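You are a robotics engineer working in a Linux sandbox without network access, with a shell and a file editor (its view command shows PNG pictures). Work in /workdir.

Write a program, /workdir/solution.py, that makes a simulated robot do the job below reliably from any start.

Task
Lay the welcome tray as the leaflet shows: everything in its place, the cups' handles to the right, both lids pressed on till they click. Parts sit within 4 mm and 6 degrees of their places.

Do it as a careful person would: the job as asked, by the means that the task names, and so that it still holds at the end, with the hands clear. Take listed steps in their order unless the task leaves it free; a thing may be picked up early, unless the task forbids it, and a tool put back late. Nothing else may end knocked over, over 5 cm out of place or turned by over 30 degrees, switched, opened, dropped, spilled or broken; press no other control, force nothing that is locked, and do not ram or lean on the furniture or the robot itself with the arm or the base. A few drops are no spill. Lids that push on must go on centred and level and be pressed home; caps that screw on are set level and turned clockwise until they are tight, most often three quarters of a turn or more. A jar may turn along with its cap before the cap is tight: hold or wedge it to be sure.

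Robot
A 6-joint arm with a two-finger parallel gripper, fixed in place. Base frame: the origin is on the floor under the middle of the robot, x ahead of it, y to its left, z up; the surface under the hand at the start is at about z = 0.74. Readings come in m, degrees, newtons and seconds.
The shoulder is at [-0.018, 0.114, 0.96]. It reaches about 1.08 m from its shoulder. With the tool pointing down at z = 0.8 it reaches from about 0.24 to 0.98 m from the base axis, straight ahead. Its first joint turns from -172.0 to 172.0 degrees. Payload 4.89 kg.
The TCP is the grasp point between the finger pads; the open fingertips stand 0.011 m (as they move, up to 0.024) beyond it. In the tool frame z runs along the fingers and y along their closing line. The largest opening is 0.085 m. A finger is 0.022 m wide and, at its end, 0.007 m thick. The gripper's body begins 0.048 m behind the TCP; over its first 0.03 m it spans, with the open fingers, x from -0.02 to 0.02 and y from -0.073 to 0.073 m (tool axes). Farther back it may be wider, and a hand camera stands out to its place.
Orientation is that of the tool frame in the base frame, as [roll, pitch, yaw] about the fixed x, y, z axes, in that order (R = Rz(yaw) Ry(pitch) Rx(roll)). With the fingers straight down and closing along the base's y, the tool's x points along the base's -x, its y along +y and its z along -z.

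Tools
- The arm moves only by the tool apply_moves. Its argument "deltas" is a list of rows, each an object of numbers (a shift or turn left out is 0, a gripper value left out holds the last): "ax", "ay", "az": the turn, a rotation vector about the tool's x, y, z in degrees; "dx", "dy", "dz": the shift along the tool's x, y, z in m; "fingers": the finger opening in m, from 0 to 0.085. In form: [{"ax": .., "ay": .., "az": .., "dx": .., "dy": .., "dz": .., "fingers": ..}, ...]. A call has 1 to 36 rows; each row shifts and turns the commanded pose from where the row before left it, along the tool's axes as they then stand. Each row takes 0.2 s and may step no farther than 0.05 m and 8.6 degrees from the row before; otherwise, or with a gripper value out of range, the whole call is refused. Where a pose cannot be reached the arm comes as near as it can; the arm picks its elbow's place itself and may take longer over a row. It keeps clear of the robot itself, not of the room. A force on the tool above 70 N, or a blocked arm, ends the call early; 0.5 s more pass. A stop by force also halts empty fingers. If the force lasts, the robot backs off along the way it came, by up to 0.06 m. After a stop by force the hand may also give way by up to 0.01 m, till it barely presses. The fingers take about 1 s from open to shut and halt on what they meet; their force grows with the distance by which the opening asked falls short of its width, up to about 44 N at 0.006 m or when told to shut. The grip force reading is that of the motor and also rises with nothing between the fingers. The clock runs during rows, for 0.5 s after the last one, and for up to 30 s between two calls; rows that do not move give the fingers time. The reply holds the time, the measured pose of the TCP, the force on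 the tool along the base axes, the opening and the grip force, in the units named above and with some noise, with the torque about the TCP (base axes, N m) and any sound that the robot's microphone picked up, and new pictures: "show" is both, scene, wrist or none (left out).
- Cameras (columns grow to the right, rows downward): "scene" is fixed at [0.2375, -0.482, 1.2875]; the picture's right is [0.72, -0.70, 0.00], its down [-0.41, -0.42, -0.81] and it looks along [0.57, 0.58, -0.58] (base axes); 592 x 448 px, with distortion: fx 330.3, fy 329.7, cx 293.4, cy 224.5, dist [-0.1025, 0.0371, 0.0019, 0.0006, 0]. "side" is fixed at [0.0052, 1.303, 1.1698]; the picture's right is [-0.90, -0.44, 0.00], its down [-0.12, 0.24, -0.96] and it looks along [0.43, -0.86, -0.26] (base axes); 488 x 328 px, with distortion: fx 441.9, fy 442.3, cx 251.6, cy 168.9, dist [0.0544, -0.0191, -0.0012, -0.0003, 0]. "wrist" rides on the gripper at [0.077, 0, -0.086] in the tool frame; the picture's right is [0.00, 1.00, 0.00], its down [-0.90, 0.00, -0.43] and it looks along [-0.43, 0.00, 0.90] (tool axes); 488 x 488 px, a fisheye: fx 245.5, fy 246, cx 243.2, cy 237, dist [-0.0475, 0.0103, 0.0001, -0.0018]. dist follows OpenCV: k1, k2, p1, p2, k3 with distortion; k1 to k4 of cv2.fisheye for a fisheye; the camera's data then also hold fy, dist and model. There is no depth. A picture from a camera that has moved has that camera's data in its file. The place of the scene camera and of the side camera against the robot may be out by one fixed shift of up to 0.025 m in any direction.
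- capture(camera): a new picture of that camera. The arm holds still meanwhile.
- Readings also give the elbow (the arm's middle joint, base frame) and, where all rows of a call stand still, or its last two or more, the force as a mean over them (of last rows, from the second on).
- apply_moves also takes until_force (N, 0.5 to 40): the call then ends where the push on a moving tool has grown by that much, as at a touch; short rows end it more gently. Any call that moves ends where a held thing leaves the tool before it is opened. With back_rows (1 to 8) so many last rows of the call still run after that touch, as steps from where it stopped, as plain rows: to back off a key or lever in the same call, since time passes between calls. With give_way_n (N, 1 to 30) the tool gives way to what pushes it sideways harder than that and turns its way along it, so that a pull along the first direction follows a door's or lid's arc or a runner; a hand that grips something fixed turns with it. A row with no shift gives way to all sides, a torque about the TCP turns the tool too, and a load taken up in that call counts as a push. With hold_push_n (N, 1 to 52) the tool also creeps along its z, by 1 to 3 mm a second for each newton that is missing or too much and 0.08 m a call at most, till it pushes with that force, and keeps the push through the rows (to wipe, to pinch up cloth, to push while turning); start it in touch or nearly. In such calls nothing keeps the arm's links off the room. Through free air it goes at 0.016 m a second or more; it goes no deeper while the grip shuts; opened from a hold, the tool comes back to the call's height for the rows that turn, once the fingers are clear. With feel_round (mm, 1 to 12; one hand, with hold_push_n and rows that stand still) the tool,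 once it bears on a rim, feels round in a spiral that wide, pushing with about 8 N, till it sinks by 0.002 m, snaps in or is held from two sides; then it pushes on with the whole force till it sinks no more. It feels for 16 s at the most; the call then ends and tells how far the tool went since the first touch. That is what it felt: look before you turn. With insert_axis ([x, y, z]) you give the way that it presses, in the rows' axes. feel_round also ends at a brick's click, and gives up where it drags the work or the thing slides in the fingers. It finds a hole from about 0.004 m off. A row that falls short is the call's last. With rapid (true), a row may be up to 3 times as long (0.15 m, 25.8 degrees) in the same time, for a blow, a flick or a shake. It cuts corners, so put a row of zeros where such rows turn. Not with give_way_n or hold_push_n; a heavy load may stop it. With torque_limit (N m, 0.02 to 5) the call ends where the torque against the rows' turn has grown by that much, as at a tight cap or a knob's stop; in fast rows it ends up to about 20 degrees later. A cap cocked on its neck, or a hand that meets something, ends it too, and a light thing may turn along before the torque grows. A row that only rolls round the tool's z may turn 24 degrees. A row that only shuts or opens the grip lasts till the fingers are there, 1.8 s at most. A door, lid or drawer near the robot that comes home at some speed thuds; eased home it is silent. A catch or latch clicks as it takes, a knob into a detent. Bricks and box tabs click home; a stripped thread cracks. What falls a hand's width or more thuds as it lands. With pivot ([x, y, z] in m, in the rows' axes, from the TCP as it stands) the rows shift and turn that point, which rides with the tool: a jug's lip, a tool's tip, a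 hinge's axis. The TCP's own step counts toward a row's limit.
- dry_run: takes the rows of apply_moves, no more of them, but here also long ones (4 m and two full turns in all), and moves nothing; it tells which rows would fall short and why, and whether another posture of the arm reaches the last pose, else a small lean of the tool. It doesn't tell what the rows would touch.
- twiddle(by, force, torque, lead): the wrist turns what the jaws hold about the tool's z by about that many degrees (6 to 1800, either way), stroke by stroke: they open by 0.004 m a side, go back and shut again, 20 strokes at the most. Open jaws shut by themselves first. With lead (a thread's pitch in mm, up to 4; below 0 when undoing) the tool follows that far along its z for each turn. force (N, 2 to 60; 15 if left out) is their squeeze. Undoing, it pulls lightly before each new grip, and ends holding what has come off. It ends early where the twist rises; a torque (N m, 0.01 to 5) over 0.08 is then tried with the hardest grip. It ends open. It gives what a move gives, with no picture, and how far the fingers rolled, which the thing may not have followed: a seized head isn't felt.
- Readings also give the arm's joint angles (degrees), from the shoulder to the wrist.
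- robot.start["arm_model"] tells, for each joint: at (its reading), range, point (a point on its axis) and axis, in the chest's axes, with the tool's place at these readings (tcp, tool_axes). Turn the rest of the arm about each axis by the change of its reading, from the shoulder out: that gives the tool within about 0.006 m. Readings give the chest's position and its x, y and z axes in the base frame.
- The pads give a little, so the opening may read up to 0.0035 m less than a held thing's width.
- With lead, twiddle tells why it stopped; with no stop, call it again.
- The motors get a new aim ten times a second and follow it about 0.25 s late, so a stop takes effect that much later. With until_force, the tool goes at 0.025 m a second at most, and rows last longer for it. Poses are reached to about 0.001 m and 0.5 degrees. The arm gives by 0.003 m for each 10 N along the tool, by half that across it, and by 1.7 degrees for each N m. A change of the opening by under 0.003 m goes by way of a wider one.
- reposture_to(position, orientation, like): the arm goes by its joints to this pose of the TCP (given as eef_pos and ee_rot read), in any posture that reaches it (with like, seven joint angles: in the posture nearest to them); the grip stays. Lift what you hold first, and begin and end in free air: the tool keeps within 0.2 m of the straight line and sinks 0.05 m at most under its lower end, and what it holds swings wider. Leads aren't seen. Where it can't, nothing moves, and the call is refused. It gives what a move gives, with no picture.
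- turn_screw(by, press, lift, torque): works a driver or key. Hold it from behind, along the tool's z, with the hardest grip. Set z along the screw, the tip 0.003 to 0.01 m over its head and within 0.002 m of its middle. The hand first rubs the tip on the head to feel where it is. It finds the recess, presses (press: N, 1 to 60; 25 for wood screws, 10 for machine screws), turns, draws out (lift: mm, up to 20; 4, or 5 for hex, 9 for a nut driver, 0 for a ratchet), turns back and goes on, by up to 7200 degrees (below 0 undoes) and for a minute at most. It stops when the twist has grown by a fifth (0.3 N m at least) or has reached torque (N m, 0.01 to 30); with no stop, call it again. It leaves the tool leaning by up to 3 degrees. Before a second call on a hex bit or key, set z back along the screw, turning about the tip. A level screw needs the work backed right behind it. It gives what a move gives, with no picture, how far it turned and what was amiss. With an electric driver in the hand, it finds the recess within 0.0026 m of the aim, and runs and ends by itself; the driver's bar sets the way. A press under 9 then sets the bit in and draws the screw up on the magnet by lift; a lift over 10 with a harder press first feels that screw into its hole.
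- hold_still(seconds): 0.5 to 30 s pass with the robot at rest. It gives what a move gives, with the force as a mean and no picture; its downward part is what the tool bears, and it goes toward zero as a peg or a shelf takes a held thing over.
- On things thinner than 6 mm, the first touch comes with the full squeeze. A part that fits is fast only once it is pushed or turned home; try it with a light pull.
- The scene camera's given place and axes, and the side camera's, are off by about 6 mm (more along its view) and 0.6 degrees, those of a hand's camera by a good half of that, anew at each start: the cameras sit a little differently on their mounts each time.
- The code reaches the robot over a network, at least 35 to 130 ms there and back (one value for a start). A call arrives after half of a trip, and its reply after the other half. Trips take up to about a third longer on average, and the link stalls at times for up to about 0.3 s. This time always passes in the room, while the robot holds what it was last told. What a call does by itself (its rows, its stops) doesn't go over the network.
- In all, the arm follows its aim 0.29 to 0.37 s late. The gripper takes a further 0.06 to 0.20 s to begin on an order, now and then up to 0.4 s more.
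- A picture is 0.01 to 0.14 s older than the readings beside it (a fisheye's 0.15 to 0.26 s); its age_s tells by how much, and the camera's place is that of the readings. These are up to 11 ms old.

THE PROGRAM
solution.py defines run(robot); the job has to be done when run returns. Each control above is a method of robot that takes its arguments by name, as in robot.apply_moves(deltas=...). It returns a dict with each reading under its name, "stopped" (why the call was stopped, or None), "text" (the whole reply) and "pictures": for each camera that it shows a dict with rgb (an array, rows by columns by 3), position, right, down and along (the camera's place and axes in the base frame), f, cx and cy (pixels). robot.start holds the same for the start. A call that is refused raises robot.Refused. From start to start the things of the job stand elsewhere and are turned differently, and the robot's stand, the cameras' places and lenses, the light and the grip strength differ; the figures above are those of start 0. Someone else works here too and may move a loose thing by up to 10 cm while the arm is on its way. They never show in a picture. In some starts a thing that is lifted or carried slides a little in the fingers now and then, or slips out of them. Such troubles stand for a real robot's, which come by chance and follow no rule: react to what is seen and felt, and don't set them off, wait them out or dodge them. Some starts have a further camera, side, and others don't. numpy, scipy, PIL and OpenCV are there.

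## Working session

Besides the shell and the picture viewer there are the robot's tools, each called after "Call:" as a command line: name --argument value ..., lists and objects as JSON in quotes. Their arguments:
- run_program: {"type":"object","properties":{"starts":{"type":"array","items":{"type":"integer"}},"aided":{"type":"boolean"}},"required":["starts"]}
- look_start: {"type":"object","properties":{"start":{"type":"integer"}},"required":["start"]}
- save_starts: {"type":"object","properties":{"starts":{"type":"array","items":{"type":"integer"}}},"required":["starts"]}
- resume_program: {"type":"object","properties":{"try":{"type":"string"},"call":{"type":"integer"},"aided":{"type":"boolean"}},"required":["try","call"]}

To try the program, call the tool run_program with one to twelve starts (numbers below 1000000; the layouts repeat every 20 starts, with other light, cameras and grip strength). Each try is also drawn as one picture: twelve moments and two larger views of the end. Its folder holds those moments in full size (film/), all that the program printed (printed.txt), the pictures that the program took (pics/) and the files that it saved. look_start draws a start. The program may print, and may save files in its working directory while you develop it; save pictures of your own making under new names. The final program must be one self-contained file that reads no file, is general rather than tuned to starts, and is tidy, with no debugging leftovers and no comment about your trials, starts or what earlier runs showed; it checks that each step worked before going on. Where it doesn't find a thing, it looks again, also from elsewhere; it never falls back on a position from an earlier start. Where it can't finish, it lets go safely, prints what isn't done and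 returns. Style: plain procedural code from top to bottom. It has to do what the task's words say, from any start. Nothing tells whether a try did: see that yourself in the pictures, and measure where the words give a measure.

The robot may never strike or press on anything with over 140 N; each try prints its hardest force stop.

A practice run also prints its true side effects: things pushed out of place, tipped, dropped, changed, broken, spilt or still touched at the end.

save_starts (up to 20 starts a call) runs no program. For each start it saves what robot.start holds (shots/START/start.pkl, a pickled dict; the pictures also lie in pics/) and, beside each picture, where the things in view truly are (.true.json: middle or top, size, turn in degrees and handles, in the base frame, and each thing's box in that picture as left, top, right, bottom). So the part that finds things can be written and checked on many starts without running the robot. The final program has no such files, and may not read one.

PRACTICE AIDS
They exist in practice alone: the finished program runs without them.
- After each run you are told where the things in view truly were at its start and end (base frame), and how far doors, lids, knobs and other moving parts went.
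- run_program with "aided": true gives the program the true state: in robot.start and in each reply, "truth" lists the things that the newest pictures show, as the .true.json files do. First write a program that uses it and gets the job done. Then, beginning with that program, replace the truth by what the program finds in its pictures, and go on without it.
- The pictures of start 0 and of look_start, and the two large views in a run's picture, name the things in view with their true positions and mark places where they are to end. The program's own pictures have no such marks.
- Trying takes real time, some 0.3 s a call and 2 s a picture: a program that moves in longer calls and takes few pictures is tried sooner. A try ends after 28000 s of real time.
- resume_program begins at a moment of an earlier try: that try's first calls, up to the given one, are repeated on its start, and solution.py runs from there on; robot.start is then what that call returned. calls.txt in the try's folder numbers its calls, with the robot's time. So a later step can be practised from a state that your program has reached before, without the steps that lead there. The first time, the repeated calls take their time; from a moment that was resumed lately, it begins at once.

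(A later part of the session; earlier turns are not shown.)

```bash
cd /workdir && wc -l src/*.py && cat build.sh && cat src/a_head.py src/b_models.py
```

```text
   68 src/a_head.py
  388 src/b_models.py
  241 src/c_vision.py
  233 src/d_find.py
  188 src/e_arm.py
   59 src/f_survey.py
  330 src/g_handle.py
  154 src/h_run.py
 1661 total
#!/bin/sh
cd /workdir; cat src/*.py > ${1:-solution.py}; [ -n "$2" ] && cat dbg.py >> ${1:-solution.py}; python3 -m py_compile ${1:-solution.py}
"""Lay the welcome tray as the leaflet shows.

Lengths are in m and angles in degrees. A pose is a 4 x 4 matrix in the base frame.
Every thing has its origin in the middle of its foot, with z up through it.
"""
import cv2
import numpy as np
from scipy.spatial.transform import Rotation

TABLE = 0.74
X, Y, Z = np.eye(3)
DOWN = np.diag([-1.0, 1.0, -1.0, 1.0])


# ---------------------------------------------------------------- poses

def shift(x=0.0, y=0.0, z=0.0):
    pose = np.eye(4)
    pose[:3, 3] = x, y, z
    return pose


def turn(axis, degrees):
    pose = np.eye(4)
    pose[:3, :3] = cv2.Rodrigues(np.radians(degrees) * np.asarray(axis, float))[0]
    return pose


def inverse(pose):
    back = np.eye(4)
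    back[:3, :3] = pose[:3, :3].T
    back[:3, 3] = -pose[:3, 3] @ pose[:3, :3]
    return back


def apply(pose, points):
    return np.asarray(points) @ pose[:3, :3].T + pose[:3, 3]


def from_twist(twist):
    """The pose for three shifts and a rotation vector in radians."""
    return shift(*twist[:3]) @ turn(twist[3:], np.degrees(1.0))


def to_twist(pose):
    return np.r_[pose[:3, 3], Rotation.from_matrix(pose[:3, :3]).as_rotvec()]


def unit(vectors):
    return vectors / (np.linalg.norm(vectors, axis=-1, keepdims=True) + 1e-12)


def angle_between(a, b):
    return np.degrees(np.arctan2(np.linalg.norm(np.cross(a, b)), np.dot(a, b)))


def tilt_of(pose, upright=Z):
    return angle_between(pose[:3, 2], upright)


def heading(vector):
    return np.degrees(np.arctan2(vector[1], vector[0]))


def wrap(degrees):
    return (degrees + 180.0) % 360.0 - 180.0


# ---------------------------------------------------------------- shapes of the things
#
# solids: boxes and drums, for hiding and for clearance.
# edges:  rows of point, direction, weight, "shows in hue only", side from which it shows.
# skin:   points on the surface, by colour.
# mark:   colour, middle and size of the patch by which the thing is first spotted.
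# period: the turn after which it looks the same again, 0 for a round thing.
# rods:   both ends and the radii of round pieces, whose outline depends on the view.
# hides:  the solids that hide its own edges.
# holds:  the grasps, each with a cost, the tool's pose on the thing and the width there.
# falls:  the turns in which it may come to rest after a fall.
# rights: the tilt from which it rights itself when it is let go.

ALL_ROUND = range(0, 360, 15)
LEANS = np.arange(-180, 180, 7.5)


def fingertip(opening):
    """How far the fingertips stand beyond the TCP."""
    return np.interp(opening, [0, 0.02, 0.04, 0.06, 0.075, 0.085], [0.0239, 0.0241, 0.0227, 0.0188, 0.0146, 0.0112])


def hold(point, bite, width, spins, cost=0.0, least_lean=0, most_lean=180):
    """Grasps whose fingertips reach past the point by the bite, turned and leaning all ways."""
    tip = shift(z=bite - fingertip(width))
    return [dict(cost=cost, grasp=shift(*point) @ turn(Z, spin) @ DOWN @ turn(Y, lean) @ tip, width=width, probe=False)
            for spin in spins for lean in LEANS if least_lean <= abs(lean) <= most_lean]


def pinch(corner, width, cost, most_lean=70, probe=False):
    """Grasps on a low thing: the pads shut along the pose's x, with their lowest corners at its origin.

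    With probe, the fingertips first feel for what the thing lies on.
    """
    return [dict(cost=cost, width=width, probe=probe, grasp=corner @ turn(Z, spin) @ DOWN @ turn(Y, lean)
                 @ shift(0.011 * np.sign(lean), 0, -fingertip(width)))
            for spin in (90, 270) for lean in LEANS if abs(lean) <= most_lean]


def box(x, y, foot, top, half_x, half_y):
    return False, shift(x, y, (foot + top) / 2), np.array([half_x, half_y, (top - foot) / 2])


def drum(foot, top, radius):
    return True, shift(z=(foot + top) / 2), np.array([radius, radius, (top - foot) / 2])


def edge(points, directions, weight=1.0, hue=False, side=0.0):
    rows = np.zeros((len(points), 11))
    rows[:, :3], rows[:, 3:6], rows[:, 6], rows[:, 7], rows[:, 8:] = points, unit(directions), weight, hue, side
    return rows


def line(a, b, step=0.003, **marks):
    a, b = np.array(a, float), np.array(b, float)
    count = max(1, int(np.linalg.norm(b - a) / step))
    return edge(a + (np.arange(count)[:, None] + 1) / (count + 1) * (b - a), b - a, **marks)


def ring(x, y, z, radius, step=0.003, facing=0, stretch=1.0, side=0.0, **marks):
    angles = np.linspace(0, 2 * np.pi, 4 * int(np.pi * radius / step / 2 + 1), endpoint=False)
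    out = np.c_[np.cos(angles), np.sin(angles), 0 * angles]
    scale = [1, stretch, 1]
    return edge(radius * out * scale + [x, y, z], np.cross(Z, out) * scale, side=side + facing * out, **marks)


def foot_ring(radius, from_above=0.25):
    """The foot's edge, which is clear from below but in shadow from above."""
    below = ring(0, 0, 0, radius, side=-Z)
    return np.vstack([below, ring(0, 0, 0, radius, side=Z, weight=from_above)]) if from_above else below


def frame(x, y, z, half_x, half_y, facing=0, **marks):
    sides = []
    for out in (X, Y, -X, -Y):
        middle = [x, y, z] + out * [half_x, half_y, 0]
        along = np.cross(Z, out) * [half_x, half_y, 0]
        sides.append(line(middle - along, middle + along, side=facing * out, **marks))
    return np.vstack(sides)


def block(x, y, foot, top, half_x, half_y, **marks):
    posts = [line([x + i * half_x, y + j * half_y, foot], [x + i * half_x, y + j * half_y, top], **marks)
             for i in (-1, 1) for j in (-1, 1)]
    return np.vstack([frame(x, y, top, half_x, half_y, **marks), frame(x, y, foot, half_x, half_y, **marks)] + posts)


def coat(solid, step=0.008):
    """Points all over a solid."""
    is_round, pose, half = solid
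    spans = [np.linspace(-1, 1, 2 * int(h / step + 1) + 1)[1::2] * h for h in half]
    points = []
    for axis in (2,) if is_round else (0, 1, 2):
        faces = list(spans)
        faces[axis] = [-half[axis], half[axis]]
        points.append(np.stack(np.meshgrid(*faces), -1).reshape(-1, 3))
    if is_round:
        points = [points[0][np.hypot(points[0][:, 0], points[0][:, 1]) < 0.9 * half[0]]]
        points += [ring(0, 0, z, half[0], step)[:, :3] for z in spans[2]]
    return apply(pose, np.vstack(points))


def dots(*edges):
    return np.vstack(edges)[:, :3]


def moved_edges(pose, edges):
    return np.c_[apply(pose, edges[:, :3]), edges[:, 3:6] @ pose[:3, :3].T, edges[:, 6:8], edges[:, 8:] @ pose[:3, :3].T]


def tilted(tilts, sides=(0,)):
    """Turns that tip a thing over by the tilts, with its side of that heading up."""
    return [turn(Y, -tilt) @ turn(Z, -side) for tilt in tilts for side in sides]


def shape(solids, edges, skin, mark, period, rods=(), hides=None, holds=(), falls=(), rights=20):
    hull = np.vstack([coat(solid) for solid in solids])
    twins = [turn(Z, angle) for angle in range(0, 360, period or 15)]
    return dict(solids=solids, edges=np.vstack(edges), skin=skin, mark=mark, period=period, rods=rods,
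                hides=hides or solids, holds=holds, falls=list(falls), rights=rights,
                hull=hull, size=np.linalg.norm(hull, axis=1).max(), twins=twins)


TABLE_TOP = box(0, 0, 0, TABLE, 2, 2)
FLOOR, MAT = 0.008, 0.017
CANISTER_WELLS = [(0.050, 0.090), (0.135, 0.090)]
MILK_WELLS = [(-0.135, 0.017), (-0.045, 0.017), (0.045, 0.017), (0.135, 0.017)]
CUP_WELLS = [(-0.135, -0.075), (0.040, -0.075)]
RACK_WELL = (-0.088, 0.090)
SPOON_RESTS = [(-0.040, -0.0673), (0.140, -0.0673)]


def cradle(x, y, seat):
    """The bar and the two posts that hold a spoon's handle."""
    return [box(x, y, 0, seat, 0.0116, 0.003)] + [box(x + dx, y, 0, seat + 0.005, 0.0022, 0.003) for dx in (-0.0094, 0.0094)]


def tray_shape():
    wells = ([(*w, 0.025) for w in CANISTER_WELLS] + [(*w, 0.017) for w in MILK_WELLS]
             + [(*w, 0.0305) for w in CUP_WELLS])
    edges = [frame(0, 0, 0.027, 0.19, 0.135, facing=-1, step=0.008, weight=0.1)]
    for z, facing in ((MAT, 1), (FLOOR, -1)):
        edges += [ring(x, y, z, r, 0.004, facing, hue=True) for x, y, r in wells]
        edges.append(frame(*RACK_WELL, z, 0.08, 0.03, facing, step=0.004, hue=True))
    floors = dots(frame(*RACK_WELL, 0.012, 0.07, 0.02, step=0.02),
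                  *[ring(x, y, 0.012, r - 0.009, 0.015) for x, y, r in wells])
    mat = dots(frame(*RACK_WELL, MAT, 0.088, 0.037, step=0.02), frame(0, 0, MAT, 0.177, 0.122, step=0.03),
               *[ring(x, y, MAT, r + 0.008, 0.02) for x, y, r in wells])
    rim = [box(0, s * 0.132, 0, 0.027, 0.19, 0.003) for s in (-1, 1)]
    rim += [box(s * 0.187, 0, 0, 0.027, 0.003, 0.135) for s in (-1, 1)]
    cradles = []
    for x, y in [(x, y + dy) for x, y in SPOON_RESTS for dy in (0.003, -0.045)]:
        cradles += cradle(x, y, 0.0215)
        edges += [frame(x + dx, y, 0.0265, 0.0022, 0.003, step=0.002) for dx in (-0.0094, 0.0094)]
        edges += [frame(x, y, MAT, 0.0116, 0.003, facing=1), frame(x, y, 0.0215, 0.0072, 0.003)]
    return shape([box(0, 0, 0, MAT, 0.19, 0.135)] + rim + cradles, edges, dict(mat=mat, walnut=floors),
                 ("mat", MAT * Z, 0.07), 360, hides=rim + cradles)


def leaflet_shape():
    board = shift(z=0.134) @ turn(X, 60)
    edges = [frame(0, 0, 0, 0.21, 0.1485, step=0.012), frame(0.125, -0.104, 0, 0.048, 0.035, step=0.005)]
    dark = dots(frame(0.125, -0.104, 0, 0.044, 0.031, step=0.01), frame(-0.025, -0.1, 0, 0.04, 0.01, step=0.01))
    paper = dots(frame(0, 0, 0, 0.205, 0.143, step=0.03), frame(0.125, -0.1, 0, 0.06, 0.043, step=0.02))
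    tent = False, board @ shift(z=-0.06), np.array([0.21, 0.1485, 0.06])
    return shape([tent], [moved_edges(board, np.vstack(edges))], dict(mat=apply(board, dark), white=apply(board, paper)),
                 ("mat", apply(board, [0.125, -0.104, 0]), 0.02), 360)


def rack_shape():
    walls = [box(0, s * 0.026, 0, 0.036, 0.079, 0.003) for s in (-1, 1)]
    walls += [box(s * 0.076, 0, 0, 0.036, 0.003, 0.029) for s in (-1, 1)]
    inner = frame(0, 0, 0.036, 0.073, 0.023)
    edges = [block(0, 0, 0, 0.036, 0.079, 0.029), inner[np.abs(np.abs(inner[:, 0]) - 0.025) > 0.003]]
    for x, y in [(x, y) for x in (-0.025, 0.025) for y in (-0.0245, 0.0245)]:
        notch = frame(x, y, 0.036, 0.0027, 0.0015, step=0.001)
        edges.append(notch[np.abs(notch[:, 1]) > 0.0231])
    skin = dots(frame(0, 0, 0.036, 0.0765, 0.0272, step=0.004), *[frame(0, 0, z, 0.079, 0.029, step=0.012) for z in (0.012, 0.026)])
    holds = [hold((x, 0, 0.03), 0.008, 0.058, (0, 180), 35 * abs(x)) for x in (0, -0.015, 0.015, -0.03, 0.03)]
    holds += [hold((0, y, 0.027), 0.01, 0.006, (0, 180), 1.5, most_lean=45) for y in (-0.026, 0.026)]
    return shape(walls + [box(0, 0, 0, 0.004, 0.079, 0.029)], edges, dict(wood=skin), ("wood", 0.025 * Z, 0.025), 180,
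                 holds=sum(holds, []), falls=tilted([25], [90]) + tilted([12]))


def divider_shape():
    body = box(0, 0, 0, 0.054, 0.002, 0.025)
    edges = [line([x, -0.021, z], [x, 0.021, z]) for x in (-0.002, 0.002) for z in (0, 0.054)]
    edges += [line([x, y, 0.004], [x, y, 0.05]) for x in (-0.002, 0.002) for y in (-0.025, 0.025)]
    corners = [(np.array([-0.002, y, z]), np.array([0.002, y, z]), 0.004) for y in (-0.021, 0.021) for z in (0.004, 0.05)]
    cross = [box(0, 0, 0.004, 0.05, 0.002, 0.025), box(0, 0, 0, 0.054, 0.002, 0.021)]
    holds = hold((0, 0, 0.046), 0.008, 0.004, (90, 270), most_lean=70)
    for face in (turn(Y, 90) @ shift(z=-0.0008), turn(Y, -90) @ shift(z=-0.0008)):
        holds += pinch(shift(z=0.049) @ face @ turn(Z, 90), 0.05, 1, probe=True)
        holds += pinch(shift(z=0.027) @ face @ turn(Z, 90), 0.05, 1, 15, probe=True)
        holds += pinch(shift(z=0.027) @ face, 0.054, 1, 15, probe=True)
    flip = shift(z=0.054) @ turn(X, 180)
    holds += [dict(one, grasp=flip @ one["grasp"]) for one in holds]
    falls = tilted((18, 36, 54, 72, 90), (0, 90)) + [turn(Y, -tilt) @ turn(X, 90) for tilt in (25, 50, 72)]
    divider = shape([body], edges, dict(brown=coat(body)), ("brown", 0.035 * Z, 0.008), 180, corners, cross,
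                    holds, falls, 0)
    return dict(divider, twins=divider["twins"] + [flip @ twin for twin in divider["twins"]])


def pack_shape(colour):
    carton = box(0, 0, 0.0003, 0.0717, 0.0206, 0.0206)
    leaf = np.array([(8, 39.5), (-2, 35.7), (-8.3, 30.7), (-10.2, 24.5), (-8, 19.2), (-2, 20.2), (3.5, 25), (6, 32), (8, 39.5)])
    plain = [(x, z) for x in (-14, 14) for z in (4, 20, 24, 32, 40)] + [(-4, 43), (0, 43), (4, 43), (0, 4), (0, 15), (0, 69)]
    leaf, plain = (np.insert(points, 1, -20.6, axis=1) / 1000 for points in (leaf, np.array(plain, float)))
    sides = [turn(Z, angle) for angle in range(0, 360, 90)]
    edges = [block(0, 0, 0.0003, 0.0717, 0.0206, 0.0206)]
    edges += [moved_edges(side, line(a, b, side=-Y)) for side in sides for a, b in zip(leaf, leaf[1:])]
    skin = np.vstack([apply(side, plain) for side in sides] + [dots(frame(0, 0, z, 0.014, 0.014, step=0.007)) for z in (0, 0.072)])
    holds = hold((0, 0, 0.056), 0.014, 0.042, range(0, 360, 90))
    holds += hold((0, 0, 0.036), 0.012, 0.042, range(0, 360, 90), 0.3, least_lean=30)
    return shape([box(0, 0, 0, 0.072, 0.021, 0.021)], edges, {colour: skin}, (colour, 0.05 * Z, 0.012), 90, [],
                 [carton], holds, tilted((25, 55, 90, 120, 180)))


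def canister_shape(colour):
    body = drum(0, 0.06, 0.024)
    edges = [ring(0, 0, 0.06, 0.0238), ring(0, 0, 0.06, 0.0206), foot_ring(0.0235)]
    holds = hold((0, 0, 0.042), 0.014, 0.048, ALL_ROUND) + hold((0, 0, 0.03), 0.012, 0.048, ALL_ROUND, -0.3, 30)
    return shape([body], edges, {colour: coat(body, 0.01)}, (colour, 0.045 * Z, 0.012), 0,
                 [(0.003 * Z, 0.058 * Z, 0.024)], holds=holds, falls=tilted((25, 55, 90, 120, 180)), rights=25)


def lid_shape():
    solids = [drum(0, 0.008, 0.0205), drum(0.008, 0.0135, 0.0245), drum(0.0135, 0.026, 0.0075)]
    edges = [ring(0, 0, 0.0135, 0.0245, facing=-1), ring(0, 0, 0.008, 0.0245, facing=1),
             ring(0, 0, 0.026, 0.0075, 0.002), foot_ring(0.0205, 0)]
    holds = hold((0, 0, 0.022), 0.006, 0.016, ALL_ROUND, most_lean=60)
    holds += hold((0, 0, 0.011), 0.005, 0.049, ALL_ROUND, 2, least_lean=30)
    return shape(solids, edges, dict(wood=coat(solids[1])), ("wood", 0.014 * Z, 0.012), 0,
                 [(0.015 * Z, 0.025 * Z, 0.0078)], holds=holds, falls=tilted((25, 55, 90, 145, 180)), rights=50)


def milk_shape():
    solids = [drum(0, 0.012, 0.0152), drum(0.012, 0.027, 0.0164), drum(0.027, 0.028, 0.0184)]
    edges = [ring(0, 0, 0.028, 0.0184, 0.002), ring(0, 0, 0.028, 0.0142, 0.002), foot_ring(0.0152)]
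    white = np.vstack([coat(drum(0, 0.027, 0.0162)), dots(ring(0, 0, 0.028, 0.011))])
    holds = hold((0, 0, 0.0265), 0.0135, 0.0368, ALL_ROUND) + hold((0, 0, 0.0265), 0.008, 0.0368, ALL_ROUND, 0.3)
    holds += hold((0, 0, 0.013), 0.004, 0.033, ALL_ROUND, 0.3, least_lean=90)
    return shape(solids, edges, dict(white=white, blue=dots(ring(0, 0, 0.028, 0.0163))), ("blue", 0.028 * Z, 0.014), 0,
                 [(0.001 * Z, 0.025 * Z, 0.0152, 0.0171)], holds=holds, falls=tilted((25, 55, 84, 150, 180)), rights=30)


def cup_shape():
    body, handle = drum(0, 0.072, 0.0297), box(0.0425, 0, 0.02, 0.063, 0.014, 0.004)
    bow = np.array([(31, 0, 59.5), (43, 0, 59.3), (49.5, 0, 55), (52, 0, 48), (52, 0, 35), (47.5, 0, 27), (31, 0, 23.5)]) / 1000
    edges = [ring(0, 0, 0.072, 0.0297), ring(0, 0, 0.072, 0.027), foot_ring(0.028)]
    wall = dots(*[ring(0, 0, z, 0.0297, 0.012) for z in (0.012, 0.036, 0.06)], ring(0, 0, 0.072, 0.0283, 0.012),
                *[line(a, b, 0.002) for a, b in zip(bow, bow[1:])])
    rods = [(0.008 * Z, 0.07 * Z, 0.0297)] + [(a, b, 0.0037) for a, b in zip(bow, bow[1:])]
    holds = hold((0, 0, 0.054), 0.014, 0.059, ALL_ROUND) + hold((0, 0, 0.034), 0.01, 0.059, ALL_ROUND, -0.3, 30)
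    falls = tilted([90], range(-120, 121, 40)) + tilted([25], range(0, 360, 90)) + tilted([180])
    return shape([body, handle], edges, dict(teal=wall, glaze=dots(ring(0, 0, 0.072, 0.018, 0.01))),
                 ("teal", 0.04 * Z, 0.018), 360, rods, [body], holds, falls, 25)


def spoon_shape():
    handle, bowl = box(0, -0.0225, 0, 0.009, 0.006, 0.0345), box(0, 0.04, 0.001, 0.007, 0.011, 0.017)
    edges = [frame(0, -0.0225, 0.0085, 0.0057, 0.0342, facing=-1), frame(0, -0.0225, 0.0005, 0.0057, 0.0342, facing=1),
             ring(0, 0.0398, 0.007, 0.0117, stretch=1.4, weight=0.5)]
    skin = dict(wood=dots(frame(0, -0.0225, 0.009, 0.003, 0.031, step=0.006)),
                steel=dots(ring(0, 0.04, 0.007, 0.007, stretch=1.4)))
    holds = [hold((0, y, 0.005), bite, 0.012, (90, 270), cost + 60 * abs(y + 0.021), most_lean=30)
             for bite, cost in ((0.005, 0), (0.003, 0.9)) for y in (-0.021, -0.026, -0.016)]
    holds += [pinch(shift(0, y, 0.0045) @ turn(Y, roll) @ shift(z=-0.003), 0.009 if roll % 180 else 0.012, cost)
              for roll in range(0, 360, 90) for y, cost in ((-0.021, 1.5), (-0.046, 2.5), (0.0, 2.5))]
    falls = tilted((35, 90, 145), (0, 180)) + tilted([180]) + tilted((12, 168), (90, 270))
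    return shape([handle, bowl], edges, skin, ("wood", np.array([0, -0.0225, 0.009]), 0.008), 360, [], [handle],
                 sum(holds, []), falls, 70)


def stand_shape(plate, solids, part, slots, period):
    """A stand is found together with the two parts in its slots."""
    half = plate[2]
    edges = [block(0, 0, 0, 2 * half[2], half[0], half[1])] + [moved_edges(slot, part["edges"]) for slot in slots]
    skin = {colour: np.vstack([apply(slot, points) for slot in slots]) for colour, points in part["skin"].items()}
    skin["wood"] = np.vstack([coat(plate, 0.012), skin.get("wood", np.zeros((0, 3)))])
    hides = [plate] + [(False, slot @ pose, size) for slot in slots for _, pose, size in part["hides"]]
    return dict(shape(solids, edges, skin, ("wood", 2 * half[2] * Z, 0.02), period, hides=hides), slots=slots)


def divider_stand_shape(divider):
    solids = [box(0, 0, 0, 0.004, 0.045, 0.032), box(0, 0, 0, 0.016, 0.0213, 0.032)]
    for side in (-1, 1):
        solids += [box(side * 0.036, 0, 0, 0.016, 0.009, 0.032), box(0, side * 0.029, 0, 0.016, 0.045, 0.003)]
    slots = [shift(x, 0, 0.004) for x in (-0.024, 0.024)]
    return stand_shape(box(0, 0, 0, 0.016, 0.045, 0.032), solids, divider, slots, 180)


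def spoon_stand_shape(spoon):
    plate = box(0, 0, 0, 0.004, 0.0355, 0.0335)
    cradles = [solid for x in (-0.022, 0.022) for y in (-0.024, 0.024) for solid in cradle(x, y, 0.01)]
    return stand_shape(plate, [plate] + cradles, spoon, [shift(x, 0.021, 0.01) for x in (-0.022, 0.022)], 360)


SHAPES = {"tray": tray_shape(), "leaflet": leaflet_shape(), "rack": rack_shape(), "divider": divider_shape(),
          "red pack": pack_shape("red"), "green pack": pack_shape("green"), "yellow pack": pack_shape("yellow"),
          "coffee canister": canister_shape("coffee"), "sugar canister": canister_shape("white"),
          "lid": lid_shape(), "milk": milk_shape(), "cup": cup_shape(), "spoon": spoon_shape()}
SHAPES["divider stand"] = divider_stand_shape(SHAPES["divider"])
SHAPES["spoon stand"] = spoon_stand_shape(SHAPES["spoon"])


def new_thing(kind, pose, lost=False):
    """base: what it has been put on. home: where it last rested. failed: grasps that did not work."""
    return dict(kind=kind, shape=SHAPES[kind], pose=pose, home=pose, base=None, lost=lost, searches=0, failed=[])


def nearest_twin(thing, pose):
    """Of the poses in which the thing looks just as it does, the one that is turned most like the given one."""
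    twins = [thing["pose"] @ twin for twin in thing["shape"]["twins"]]
    return max(twins, key=lambda twin: (twin * pose)[:3, :3].sum())


def solids_of(things, key="solids"):
    return [(is_round, thing["pose"] @ pose, half) for thing in things
            for is_round, pose, half in thing["shape"][key]]


def distance_to(solids, points):
    """How far each point is from the nearest of the solids; below 0 inside."""
    nearest = np.ones(len(points))
    for is_round, pose, half in solids:
        gaps = np.abs((points - pose[:3, 3]) @ pose[:3, :3])
        gaps = np.c_[np.hypot(gaps[:, 0], gaps[:, 1]), gaps[:, 2]] - half[1:] if is_round else gaps - half
        nearest = np.minimum(nearest, np.linalg.norm(np.maximum(gaps, 0), axis=1) + np.minimum(gaps.max(1), 0))
    return nearest


def hidden(solids, points, eye, margin=-0.0004):
    """Which points lie behind one of the solids, seen from the eye."""
    behind = np.zeros(len(points), bool)
    for is_round, pose, half in solids:
        half = np.maximum(half + margin, 1e-4)
        start = (points - pose[:3, 3]) @ pose[:3, :3]
        ray = (eye - pose[:3, 3]) @ pose[:3, :3] - start + 1e-9
        a, b = (-half - start) / ray, (half - start) / ray
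        enter, leave = np.minimum(a, b).max(1), np.maximum(a, b).min(1)
        if is_round:
            length = (ray[:, :2] ** 2).sum(1)
            closest = -(start[:, :2] * ray[:, :2]).sum(1) / length
            spread = np.sqrt(np.maximum(closest ** 2 - ((start[:, :2] ** 2).sum(1) - half[0] ** 2) / length, 0))
            enter, leave = np.maximum(enter, closest - spread), np.minimum(leave, closest + spread)
        behind |= (leave > np.maximum(enter, 0)) & (enter < 1)
    return behind


# ---------------------------------------------------------------- shape of the hand

CAMERA = shift(0.077, 0, -0.086) @ turn(Y, -25.55) @ turn(Z, 90)


def finger_links(opening):
    """One finger as bars in the tool frame: both ends as (y, z), radius, half width along x."""
    y, z = opening / 2, fingertip(opening)
    knuckle = [np.interp(opening, [0, 0.045, 0.085], values) for values in ([0.056, 0.063, 0.066], [-0.064, -0.08, -0.098])]
    return [((y + 0.0035, z - 0.0035), (y + 0.0035, z - 0.036), 0.0035, 0.011),
            ((y + 0.008, z - 0.013), (y + 0.008, z - 0.04), 0.004, 0.009),
            ((y + 0.007, z - 0.043), (0.0127, -0.076), 0.007, 0.0195),
            ((y + 0.025, z - 0.049), knuckle, 0.007, 0.0135),
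            ((y + 0.009, z - 0.043), (y + 0.025, z - 0.049), 0.007, 0.0135)]


def hand_solids(opening):
    solids = [box(0, 0, -0.1, -0.05, 0.02, 0.024), box(0, 0, -0.1, -0.06, 0.02, 0.036)]
    for side in (-1, 1):
        for a, b, radius, width in finger_links(opening):
            a, b = np.array([0, side * a[0], a[1]]), np.array([0, side * b[0], b[1]])
            pose = shift(*(a + b) / 2) @ turn(X, np.degrees(np.arctan2(a[1] - b[1], b[2] - a[2])))
            solids.append((False, pose, np.array([width, radius, np.linalg.norm(b - a) / 2 + radius])))
    return solids


def hand_balls(opening):
    """The hand as balls in the tool frame: x, y, z, radius. The finger pads come first."""
    balls = []
    for a, b, radius, width in finger_links(opening):
        for y, z in np.linspace(a, b, 6):
            balls += [(x, side * y, z, radius) for side in (-1, 1) for x in np.linspace(radius - width, width - radius, 3)]
    balls += [(x, y, -0.06, 0.012) for x in (-0.009, 0.009) for y in (-0.018, 0, 0.018)]
    balls += [(0, 0, z, 0.042) for z in (-0.11, -0.14, -0.17, -0.2)] + [(0, 0, -0.242, 0.06)]
    balls += [(-0.04, 0, -0.1, 0.022), (0.055, 0, -0.112, 0.015), (0.082, 0, -0.098, 0.026)]
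    return np.array(balls)
```

```bash
cd /workdir && cat src/c_vision.py
```

```text
# ---------------------------------------------------------------- pictures

# Colours against the table's: middle and spread of log(red / green), log(blue / green), log(brightness).
COLOURS = {
    "mat": [((-0.035, 0.115, -1.2), (0.04, 0.05, 0.35))],
    "walnut": [((0.15, -0.02, -1.1), (0.06, 0.09, 0.4))],
    "wood": [((0.18, -0.24, -0.5), (0.045, 0.07, 0.3))],
    "brown": [((0.2, -0.15, -1.05), (0.05, 0.065, 0.35)), ((0.125, 0.0, -0.68), (0.045, 0.045, 0.25))],
    "coffee": [((0.2, -0.14, -1.2), (0.07, 0.08, 0.45)), ((0.07, -0.05, -0.8), (0.025, 0.04, 0.35)),
               ((0.33, -0.22, -1.5), (0.05, 0.07, 0.4))],
    "red": [((0.85, 0.0, -0.8), (0.25, 0.08, 0.4))],
    "green": [((-0.5, -0.34, -0.75), (0.17, 0.1, 0.4))],
    "yellow": [((0.15, -1.1, -0.45), (0.06, 0.25, 0.4))],
    "white": [((-0.015, 0.06, -0.2), (0.025, 0.04, 0.25)), ((-0.04, 0.16, 0.1), (0.04, 0.05, 0.25))],
    "blue": [((-0.25, 0.44, -0.3), (0.1, 0.12, 0.3)), ((-0.55, 0.66, -0.5), (0.15, 0.12, 0.3)),
             ((-0.2, 0.34, -0.9), (0.09, 0.1, 0.4))],
    "teal": [((-0.35, 0.07, -0.65), (0.14, 0.06, 0.35))],
    "glaze": [((-0.08, 0.08, -0.6), (0.04, 0.04, 0.4))],
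    "steel": [((-0.045, 0.09, -0.3), (0.025, 0.04, 0.35))]}


def project(view, points):
    """Pixels of base frame points in the hand's fisheye picture."""
    seen = (points - view["eye"]) @ view["axes"].T
    off = np.hypot(seen[..., 0], seen[..., 1]) + 1e-12
    angle = np.arctan2(off, seen[..., 2])
    k, squared = view["dist"], np.minimum(angle, 1.3) ** 2
    scale = angle * (1 + squared * (k[0] + squared * (k[1] + squared * (k[2] + squared * k[3])))) / off
    return seen[..., :2] * scale[..., None] * view["focal"] + view["centre"]


def pixel_slopes(view, points):
    """Pixels of the points, and their change per m along x, y and z."""
    pixels = project(view, points[:, None] + np.vstack([np.zeros(3), 1e-5 * np.eye(3)]))
    return pixels[:, 0], (pixels[:, 1:] - pixels[:, :1]) / 1e-5


def sample(image, pixels, smooth=cv2.INTER_LINEAR):
    """Values of an image at a two-dimensional array of pixels."""
    return cv2.remap(image, pixels.astype(np.float32), None, smooth)


def mount_view(view, mount):
    """Place the view's camera, given the error of its mount (a pose in the camera's own axes)."""
    camera = view["given"] @ mount
    view["eye"], view["axes"] = camera[:3, 3], camera[:3, :3].T


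def make_view(picture, tool, opening, mount):
    """The hand camera's picture with its place, and a mask of the pixels that the hand leaves free."""
    view = dict(given=tool @ CAMERA, rgb=picture["rgb"].astype(np.float32), dist=picture["dist"], maps={},
                focal=np.array([picture["f"], picture["fy"]]), centre=np.array([picture["cx"], picture["cy"]]))
    mount_view(view, mount)
    height, width = view["rgb"].shape[:2]
    free = np.zeros((height, width), np.uint8)
    cv2.circle(free, (width // 2, height // 2), int(0.47 * min(height, width)), 1, -1)
    for _, pose, half in hand_solids(opening):
        corners = np.stack(np.meshgrid(*[np.linspace(-h, h, 3) for h in half]), -1).reshape(-1, 3)
        outline = cv2.convexHull(np.round(project(view, apply(tool @ pose, corners))).astype(np.int32))
        cv2.fillConvexPoly(free, outline, 0)
    free[int(0.8 * height):] = 0
    view["free"] = cv2.erode(free, np.ones((3, 3))).astype(np.float32)
    return view


def table_colour(views):
    """The commonest bright colour where the table is."""
    spots = np.stack(np.meshgrid(np.arange(0.45, 0.9, 0.01), np.arange(-0.7, 0.7, 0.01), [TABLE]), -1)[:, :, 0]
    colours = []
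    for view in views:
        pixels = project(view, spots)
        colours.append(sample(view["rgb"], pixels)[sample(view["free"], pixels) > 0.99])
    colours = np.vstack(colours)
    colours = colours[colours[:, 1] > np.median(colours[:, 1])]
    warmth = np.log(colours[:, 1] / (colours[:, 2] + 1))
    return np.median(colours[warmth > np.percentile(warmth, 30)], axis=0)


def grain_of(tones):
    """Direction (as a doubled angle) and clearness of the edge at each pixel."""
    level = cv2.GaussianBlur(tones[..., 0], (0, 0), 2.0) + 0.15
    dx, dy = (cv2.Sobel(tones, cv2.CV_32F, *order, scale=1 / 8) / level[..., None] for order in ((1, 0), (0, 1)))
    tensor = np.dstack([(dx * dx - dy * dy).sum(2), 2 * (dx * dy).sum(2), (dx * dx + dy * dy).sum(2)])
    tensor = cv2.GaussianBlur(tensor, (0, 0), 0.7)
    return tensor[..., :2] / (tensor[..., 2:] + 0.025 ** 2)


def doubled(normals):
    return np.c_[normals[:, 0] ** 2 - normals[:, 1] ** 2, 2 * normals[:, 0] * normals[:, 1]]


def develop(view, table):
    """Add the pictures that the searches work on: colour against the table's, and edges."""
    rgb = view["rgb"] / table.astype(np.float32)
    red, green, blue = cv2.split(cv2.GaussianBlur(rgb, (0, 0), 0.6))
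    light = (red + green + blue) / 3
    view["tint"] = np.log(np.dstack([(red + 0.03) / (green + 0.03), (blue + 0.03) / (green + 0.03), light + 0.03]))
    view["tones"] = np.dstack([light, 1.5 * (red - green), 1.5 * (green - blue)])
    view["hue"] = 2 * (red * 1.08 - blue * 0.8)
    view["grain"] = grain_of(view["tones"])
    view["busy"] = np.minimum(1, 4 * cv2.GaussianBlur(np.linalg.norm(view["grain"], axis=2), (0, 0), 6))
    return view


def colour_map(view, colour):
    """How well each pixel fits the colour, from 0 to 1."""
    if colour not in view["maps"]:
        best = 0
        for middle, spread in COLOURS[colour]:
            best = np.maximum(best, 1 / (1 + (((view["tint"] - np.float32(middle)) / np.float32(spread)) ** 2).sum(2) ** 2 / 25))
        view["maps"][colour] = best
    return view["maps"][colour]


# ---------------------------------------------------------------- fitting a shape to its edges

def outline(thing, eye):
    """The thing's edges that face the eye, in the base frame."""
    local_eye = apply(inverse(thing["pose"]), eye)
    edges = [thing["shape"]["edges"]]
    for a, b, *radii in thing["shape"]["rods"]:
        axis, flare = unit(b - a), (radii[-1] - radii[0]) / np.linalg.norm(b - a)
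        along = (local_eye - a) @ axis
        towards = local_eye - a - along * axis
        inside = (radii[0] + flare * along) / np.linalg.norm(towards)
        for side in (-1, 1) if abs(inside) < 0.9 else ():
            out = inside * unit(towards) + side * np.sqrt(1 - inside ** 2) * np.cross(axis, unit(towards))
            edges.append(line(a + radii[0] * out, b + radii[-1] * out))
    edges = np.vstack(edges)
    edges = moved_edges(thing["pose"], edges[((local_eye - edges[:, :3]) * edges[:, 8:]).sum(1) >= 0])
    return edges[~hidden(solids_of([thing], "hides"), edges[:, :3], eye)]


def in_sight(view, points, others):
    if not len(points):
        return np.zeros(0, bool)
    return (sample(view["free"], project(view, points)[None])[0] > 0.99) & ~hidden(others, points, view["eye"], 0.002)


def blockers(thing, things, view):
    """The solids of other things that may stand between the thing and the eye."""
    others = [other for other in things if other is not thing]
    ray = view["eye"] - thing["pose"][:3, 3]
    places = np.reshape([other["pose"][:3, 3] for other in others], (-1, 3)) - thing["pose"][:3, 3]
    gaps = np.linalg.norm(places - np.clip(places @ ray / (ray @ ray), 0, 1)[:, None] * ray, axis=1)
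    return solids_of([other for other, gap in zip(others, gaps) if gap < thing["shape"]["size"] + other["shape"]["size"]])


def edges_in_view(thing, view, others, most=1000):
    """Points, marks, pixels, pixel slopes and picture normals of the edges that show."""
    edges = outline(thing, view["eye"])
    edges = edges[in_sight(view, edges[:, :3], others)]
    edges = edges[::len(edges) // most + 1]
    pixels, slopes = pixel_slopes(view, edges[:, :3])
    along = unit(np.einsum("ni,nij->nj", edges[:, 3:6], slopes))
    return edges, pixels, slopes, np.c_[along[:, 1], -along[:, 0]]


def edge_misses(thing, view, others, reach):
    """For each edge point: its place, its pixels across the edge per m, the miss in pixels, a weight."""
    edges, pixels, slopes, normals = edges_in_view(thing, view, others)
    if not len(edges):
        return np.zeros((0, 3)), np.zeros((0, 3)), np.zeros(0), np.zeros(0)
    steps = np.arange(-reach - 2, reach + 2.01, 0.25)
    strip = pixels[:, None] + steps[:, None] * normals[:, None]
    along = np.c_[-normals[:, 1], normals[:, 0]][:, None]
    tones, hue = (sum(sample(view[key], strip + k * along, cv2.INTER_CUBIC) for k in (-1, 0, 1)) / 3 for key in ("tones", "hue"))
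    rise = np.where(edges[:, 7:8] > 0, np.abs(hue[:, 4:] - hue[:, :-4]), np.linalg.norm(tones[:, 4:] - tones[:, :-4], axis=2))
    steps = steps[2:-2]
    strength = rise / (tones[..., 0].mean(1, keepdims=True) + 0.15)
    is_peak = np.zeros(rise.shape, bool)
    is_peak[:, 2:-2] = (rise[:, 2:-2] >= rise[:, 1:-3]) & (rise[:, 2:-2] > rise[:, 3:-1])
    merit = is_peak * sample(view["free"], strip)[:, 2:-2] * strength / (strength + 0.08) * np.exp(-0.5 * (steps / reach) ** 2)
    rows, best = np.arange(len(edges)), np.clip(merit.argmax(1), 2, len(steps) - 3)
    before, peak, after = (rise[rows, best + k] for k in (-2, 0, 2))
    miss = steps[best] + np.clip(0.25 * (after - before) / np.maximum(2 * peak - before - after, 1e-6), -0.4, 0.4)
    clear = (merit.max(1) > 0) * strength[rows, best] ** 2 / (strength[rows, best] ** 2 + 0.04 ** 2)
    return edges[:, :3], np.einsum("nij,nj->ni", slopes, normals), miss, clear * edges[:, 6]


def twist_rows(points, slopes, pivot):
    """How the misses change with a twist of the points in the pivot's frame."""
    return np.c_[slopes @ pivot[:3, :3], np.cross(points - pivot[:3, 3], slopes) @ pivot[:3, :3]]


def robust_step(rows, misses, weights, spread, so_far, tolerance):
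    """The least squares step that heeds misses within the tolerance and the expected spread."""
    step = np.zeros(rows.shape[1])
    for _ in range(6):
        heed = weights / (1 + ((misses - rows @ step) / tolerance) ** 2)
        step = np.linalg.solve((rows.T * heed) @ rows + np.diag(spread ** -2.0), (rows.T * heed) @ misses - so_far / spread ** 2)
    return step


def spread_of(x=0.0, y=0.0, z=0.0, about_x=0.0, about_y=0.0, about_z=0.0):
    return np.maximum(np.r_[x, y, z, np.radians([about_x, about_y, about_z])], 1e-7)


def fit(thing, views, things, spread, pivot=None, reaches=(4, 3, 2, 1.5)):
    """Move the thing onto its edges in the views, within the spread about the pivot."""
    pivot = shift(*thing["pose"][:3, 3]) if pivot is None else pivot
    start, twist = thing["pose"], np.zeros(6)
    others = [blockers(thing, things, view) for view in views]
    for reach in reaches:
        found = [edge_misses(thing, view, near, reach) for view, near in zip(views, others)]
        points, slopes, misses, weights = (np.concatenate(column) for column in zip(*found))
        twist += robust_step(twist_rows(points, slopes, pivot), misses, weights, spread, twist, reach / 3)
        thing["pose"] = pivot @ from_twist(twist) @ inverse(pivot) @ start


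def upright(thing):
    return tilt_of(thing["pose"]) < 8


def fit_on_table(thing, views, things):
    fit(thing, views, things, spread_of(0.02, 0.02, about_z=10 if thing["shape"]["period"] or not upright(thing) else 0))


def fit_mount(things, views, mount, reaches):
    """Find the error of the camera's mount together with the things' places on the table."""
    spread = np.r_[spread_of(0.01, 0.01, 0.01, 1, 1, 1), np.tile(spread_of(0.02, 0.02, about_z=5), len(things))]
    for reach in reaches:
        pivots, found = [shift(*thing["pose"][:3, 3]) for thing in things], []
        for view in views:
            for index, (thing, pivot) in enumerate(zip(things, pivots), 1):
                points, slopes, misses, weights = edge_misses(thing, view, blockers(thing, things, view), reach)
                rows = np.zeros((len(points), len(spread)))
                rows[:, :6] = -twist_rows(points, slopes, view["given"] @ mount)
                rows[:, 6 * index:6 * index + 6] = twist_rows(points, slopes, pivot)
                found.append((rows, misses, weights))
        rows, misses, weights = (np.concatenate(column) for column in zip(*found))
        so_far = np.r_[to_twist(mount), np.zeros(6 * len(things))]
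        steps = robust_step(rows, misses, weights, spread, so_far, reach / 3).reshape(-1, 6)
        mount = mount @ from_twist(steps[0])
        for thing, pivot, step in zip(things, pivots, steps[1:]):
            thing["pose"] = pivot @ from_twist(step) @ inverse(pivot) @ thing["pose"]
        for view in views:
            mount_view(view, mount)
    return mount
```

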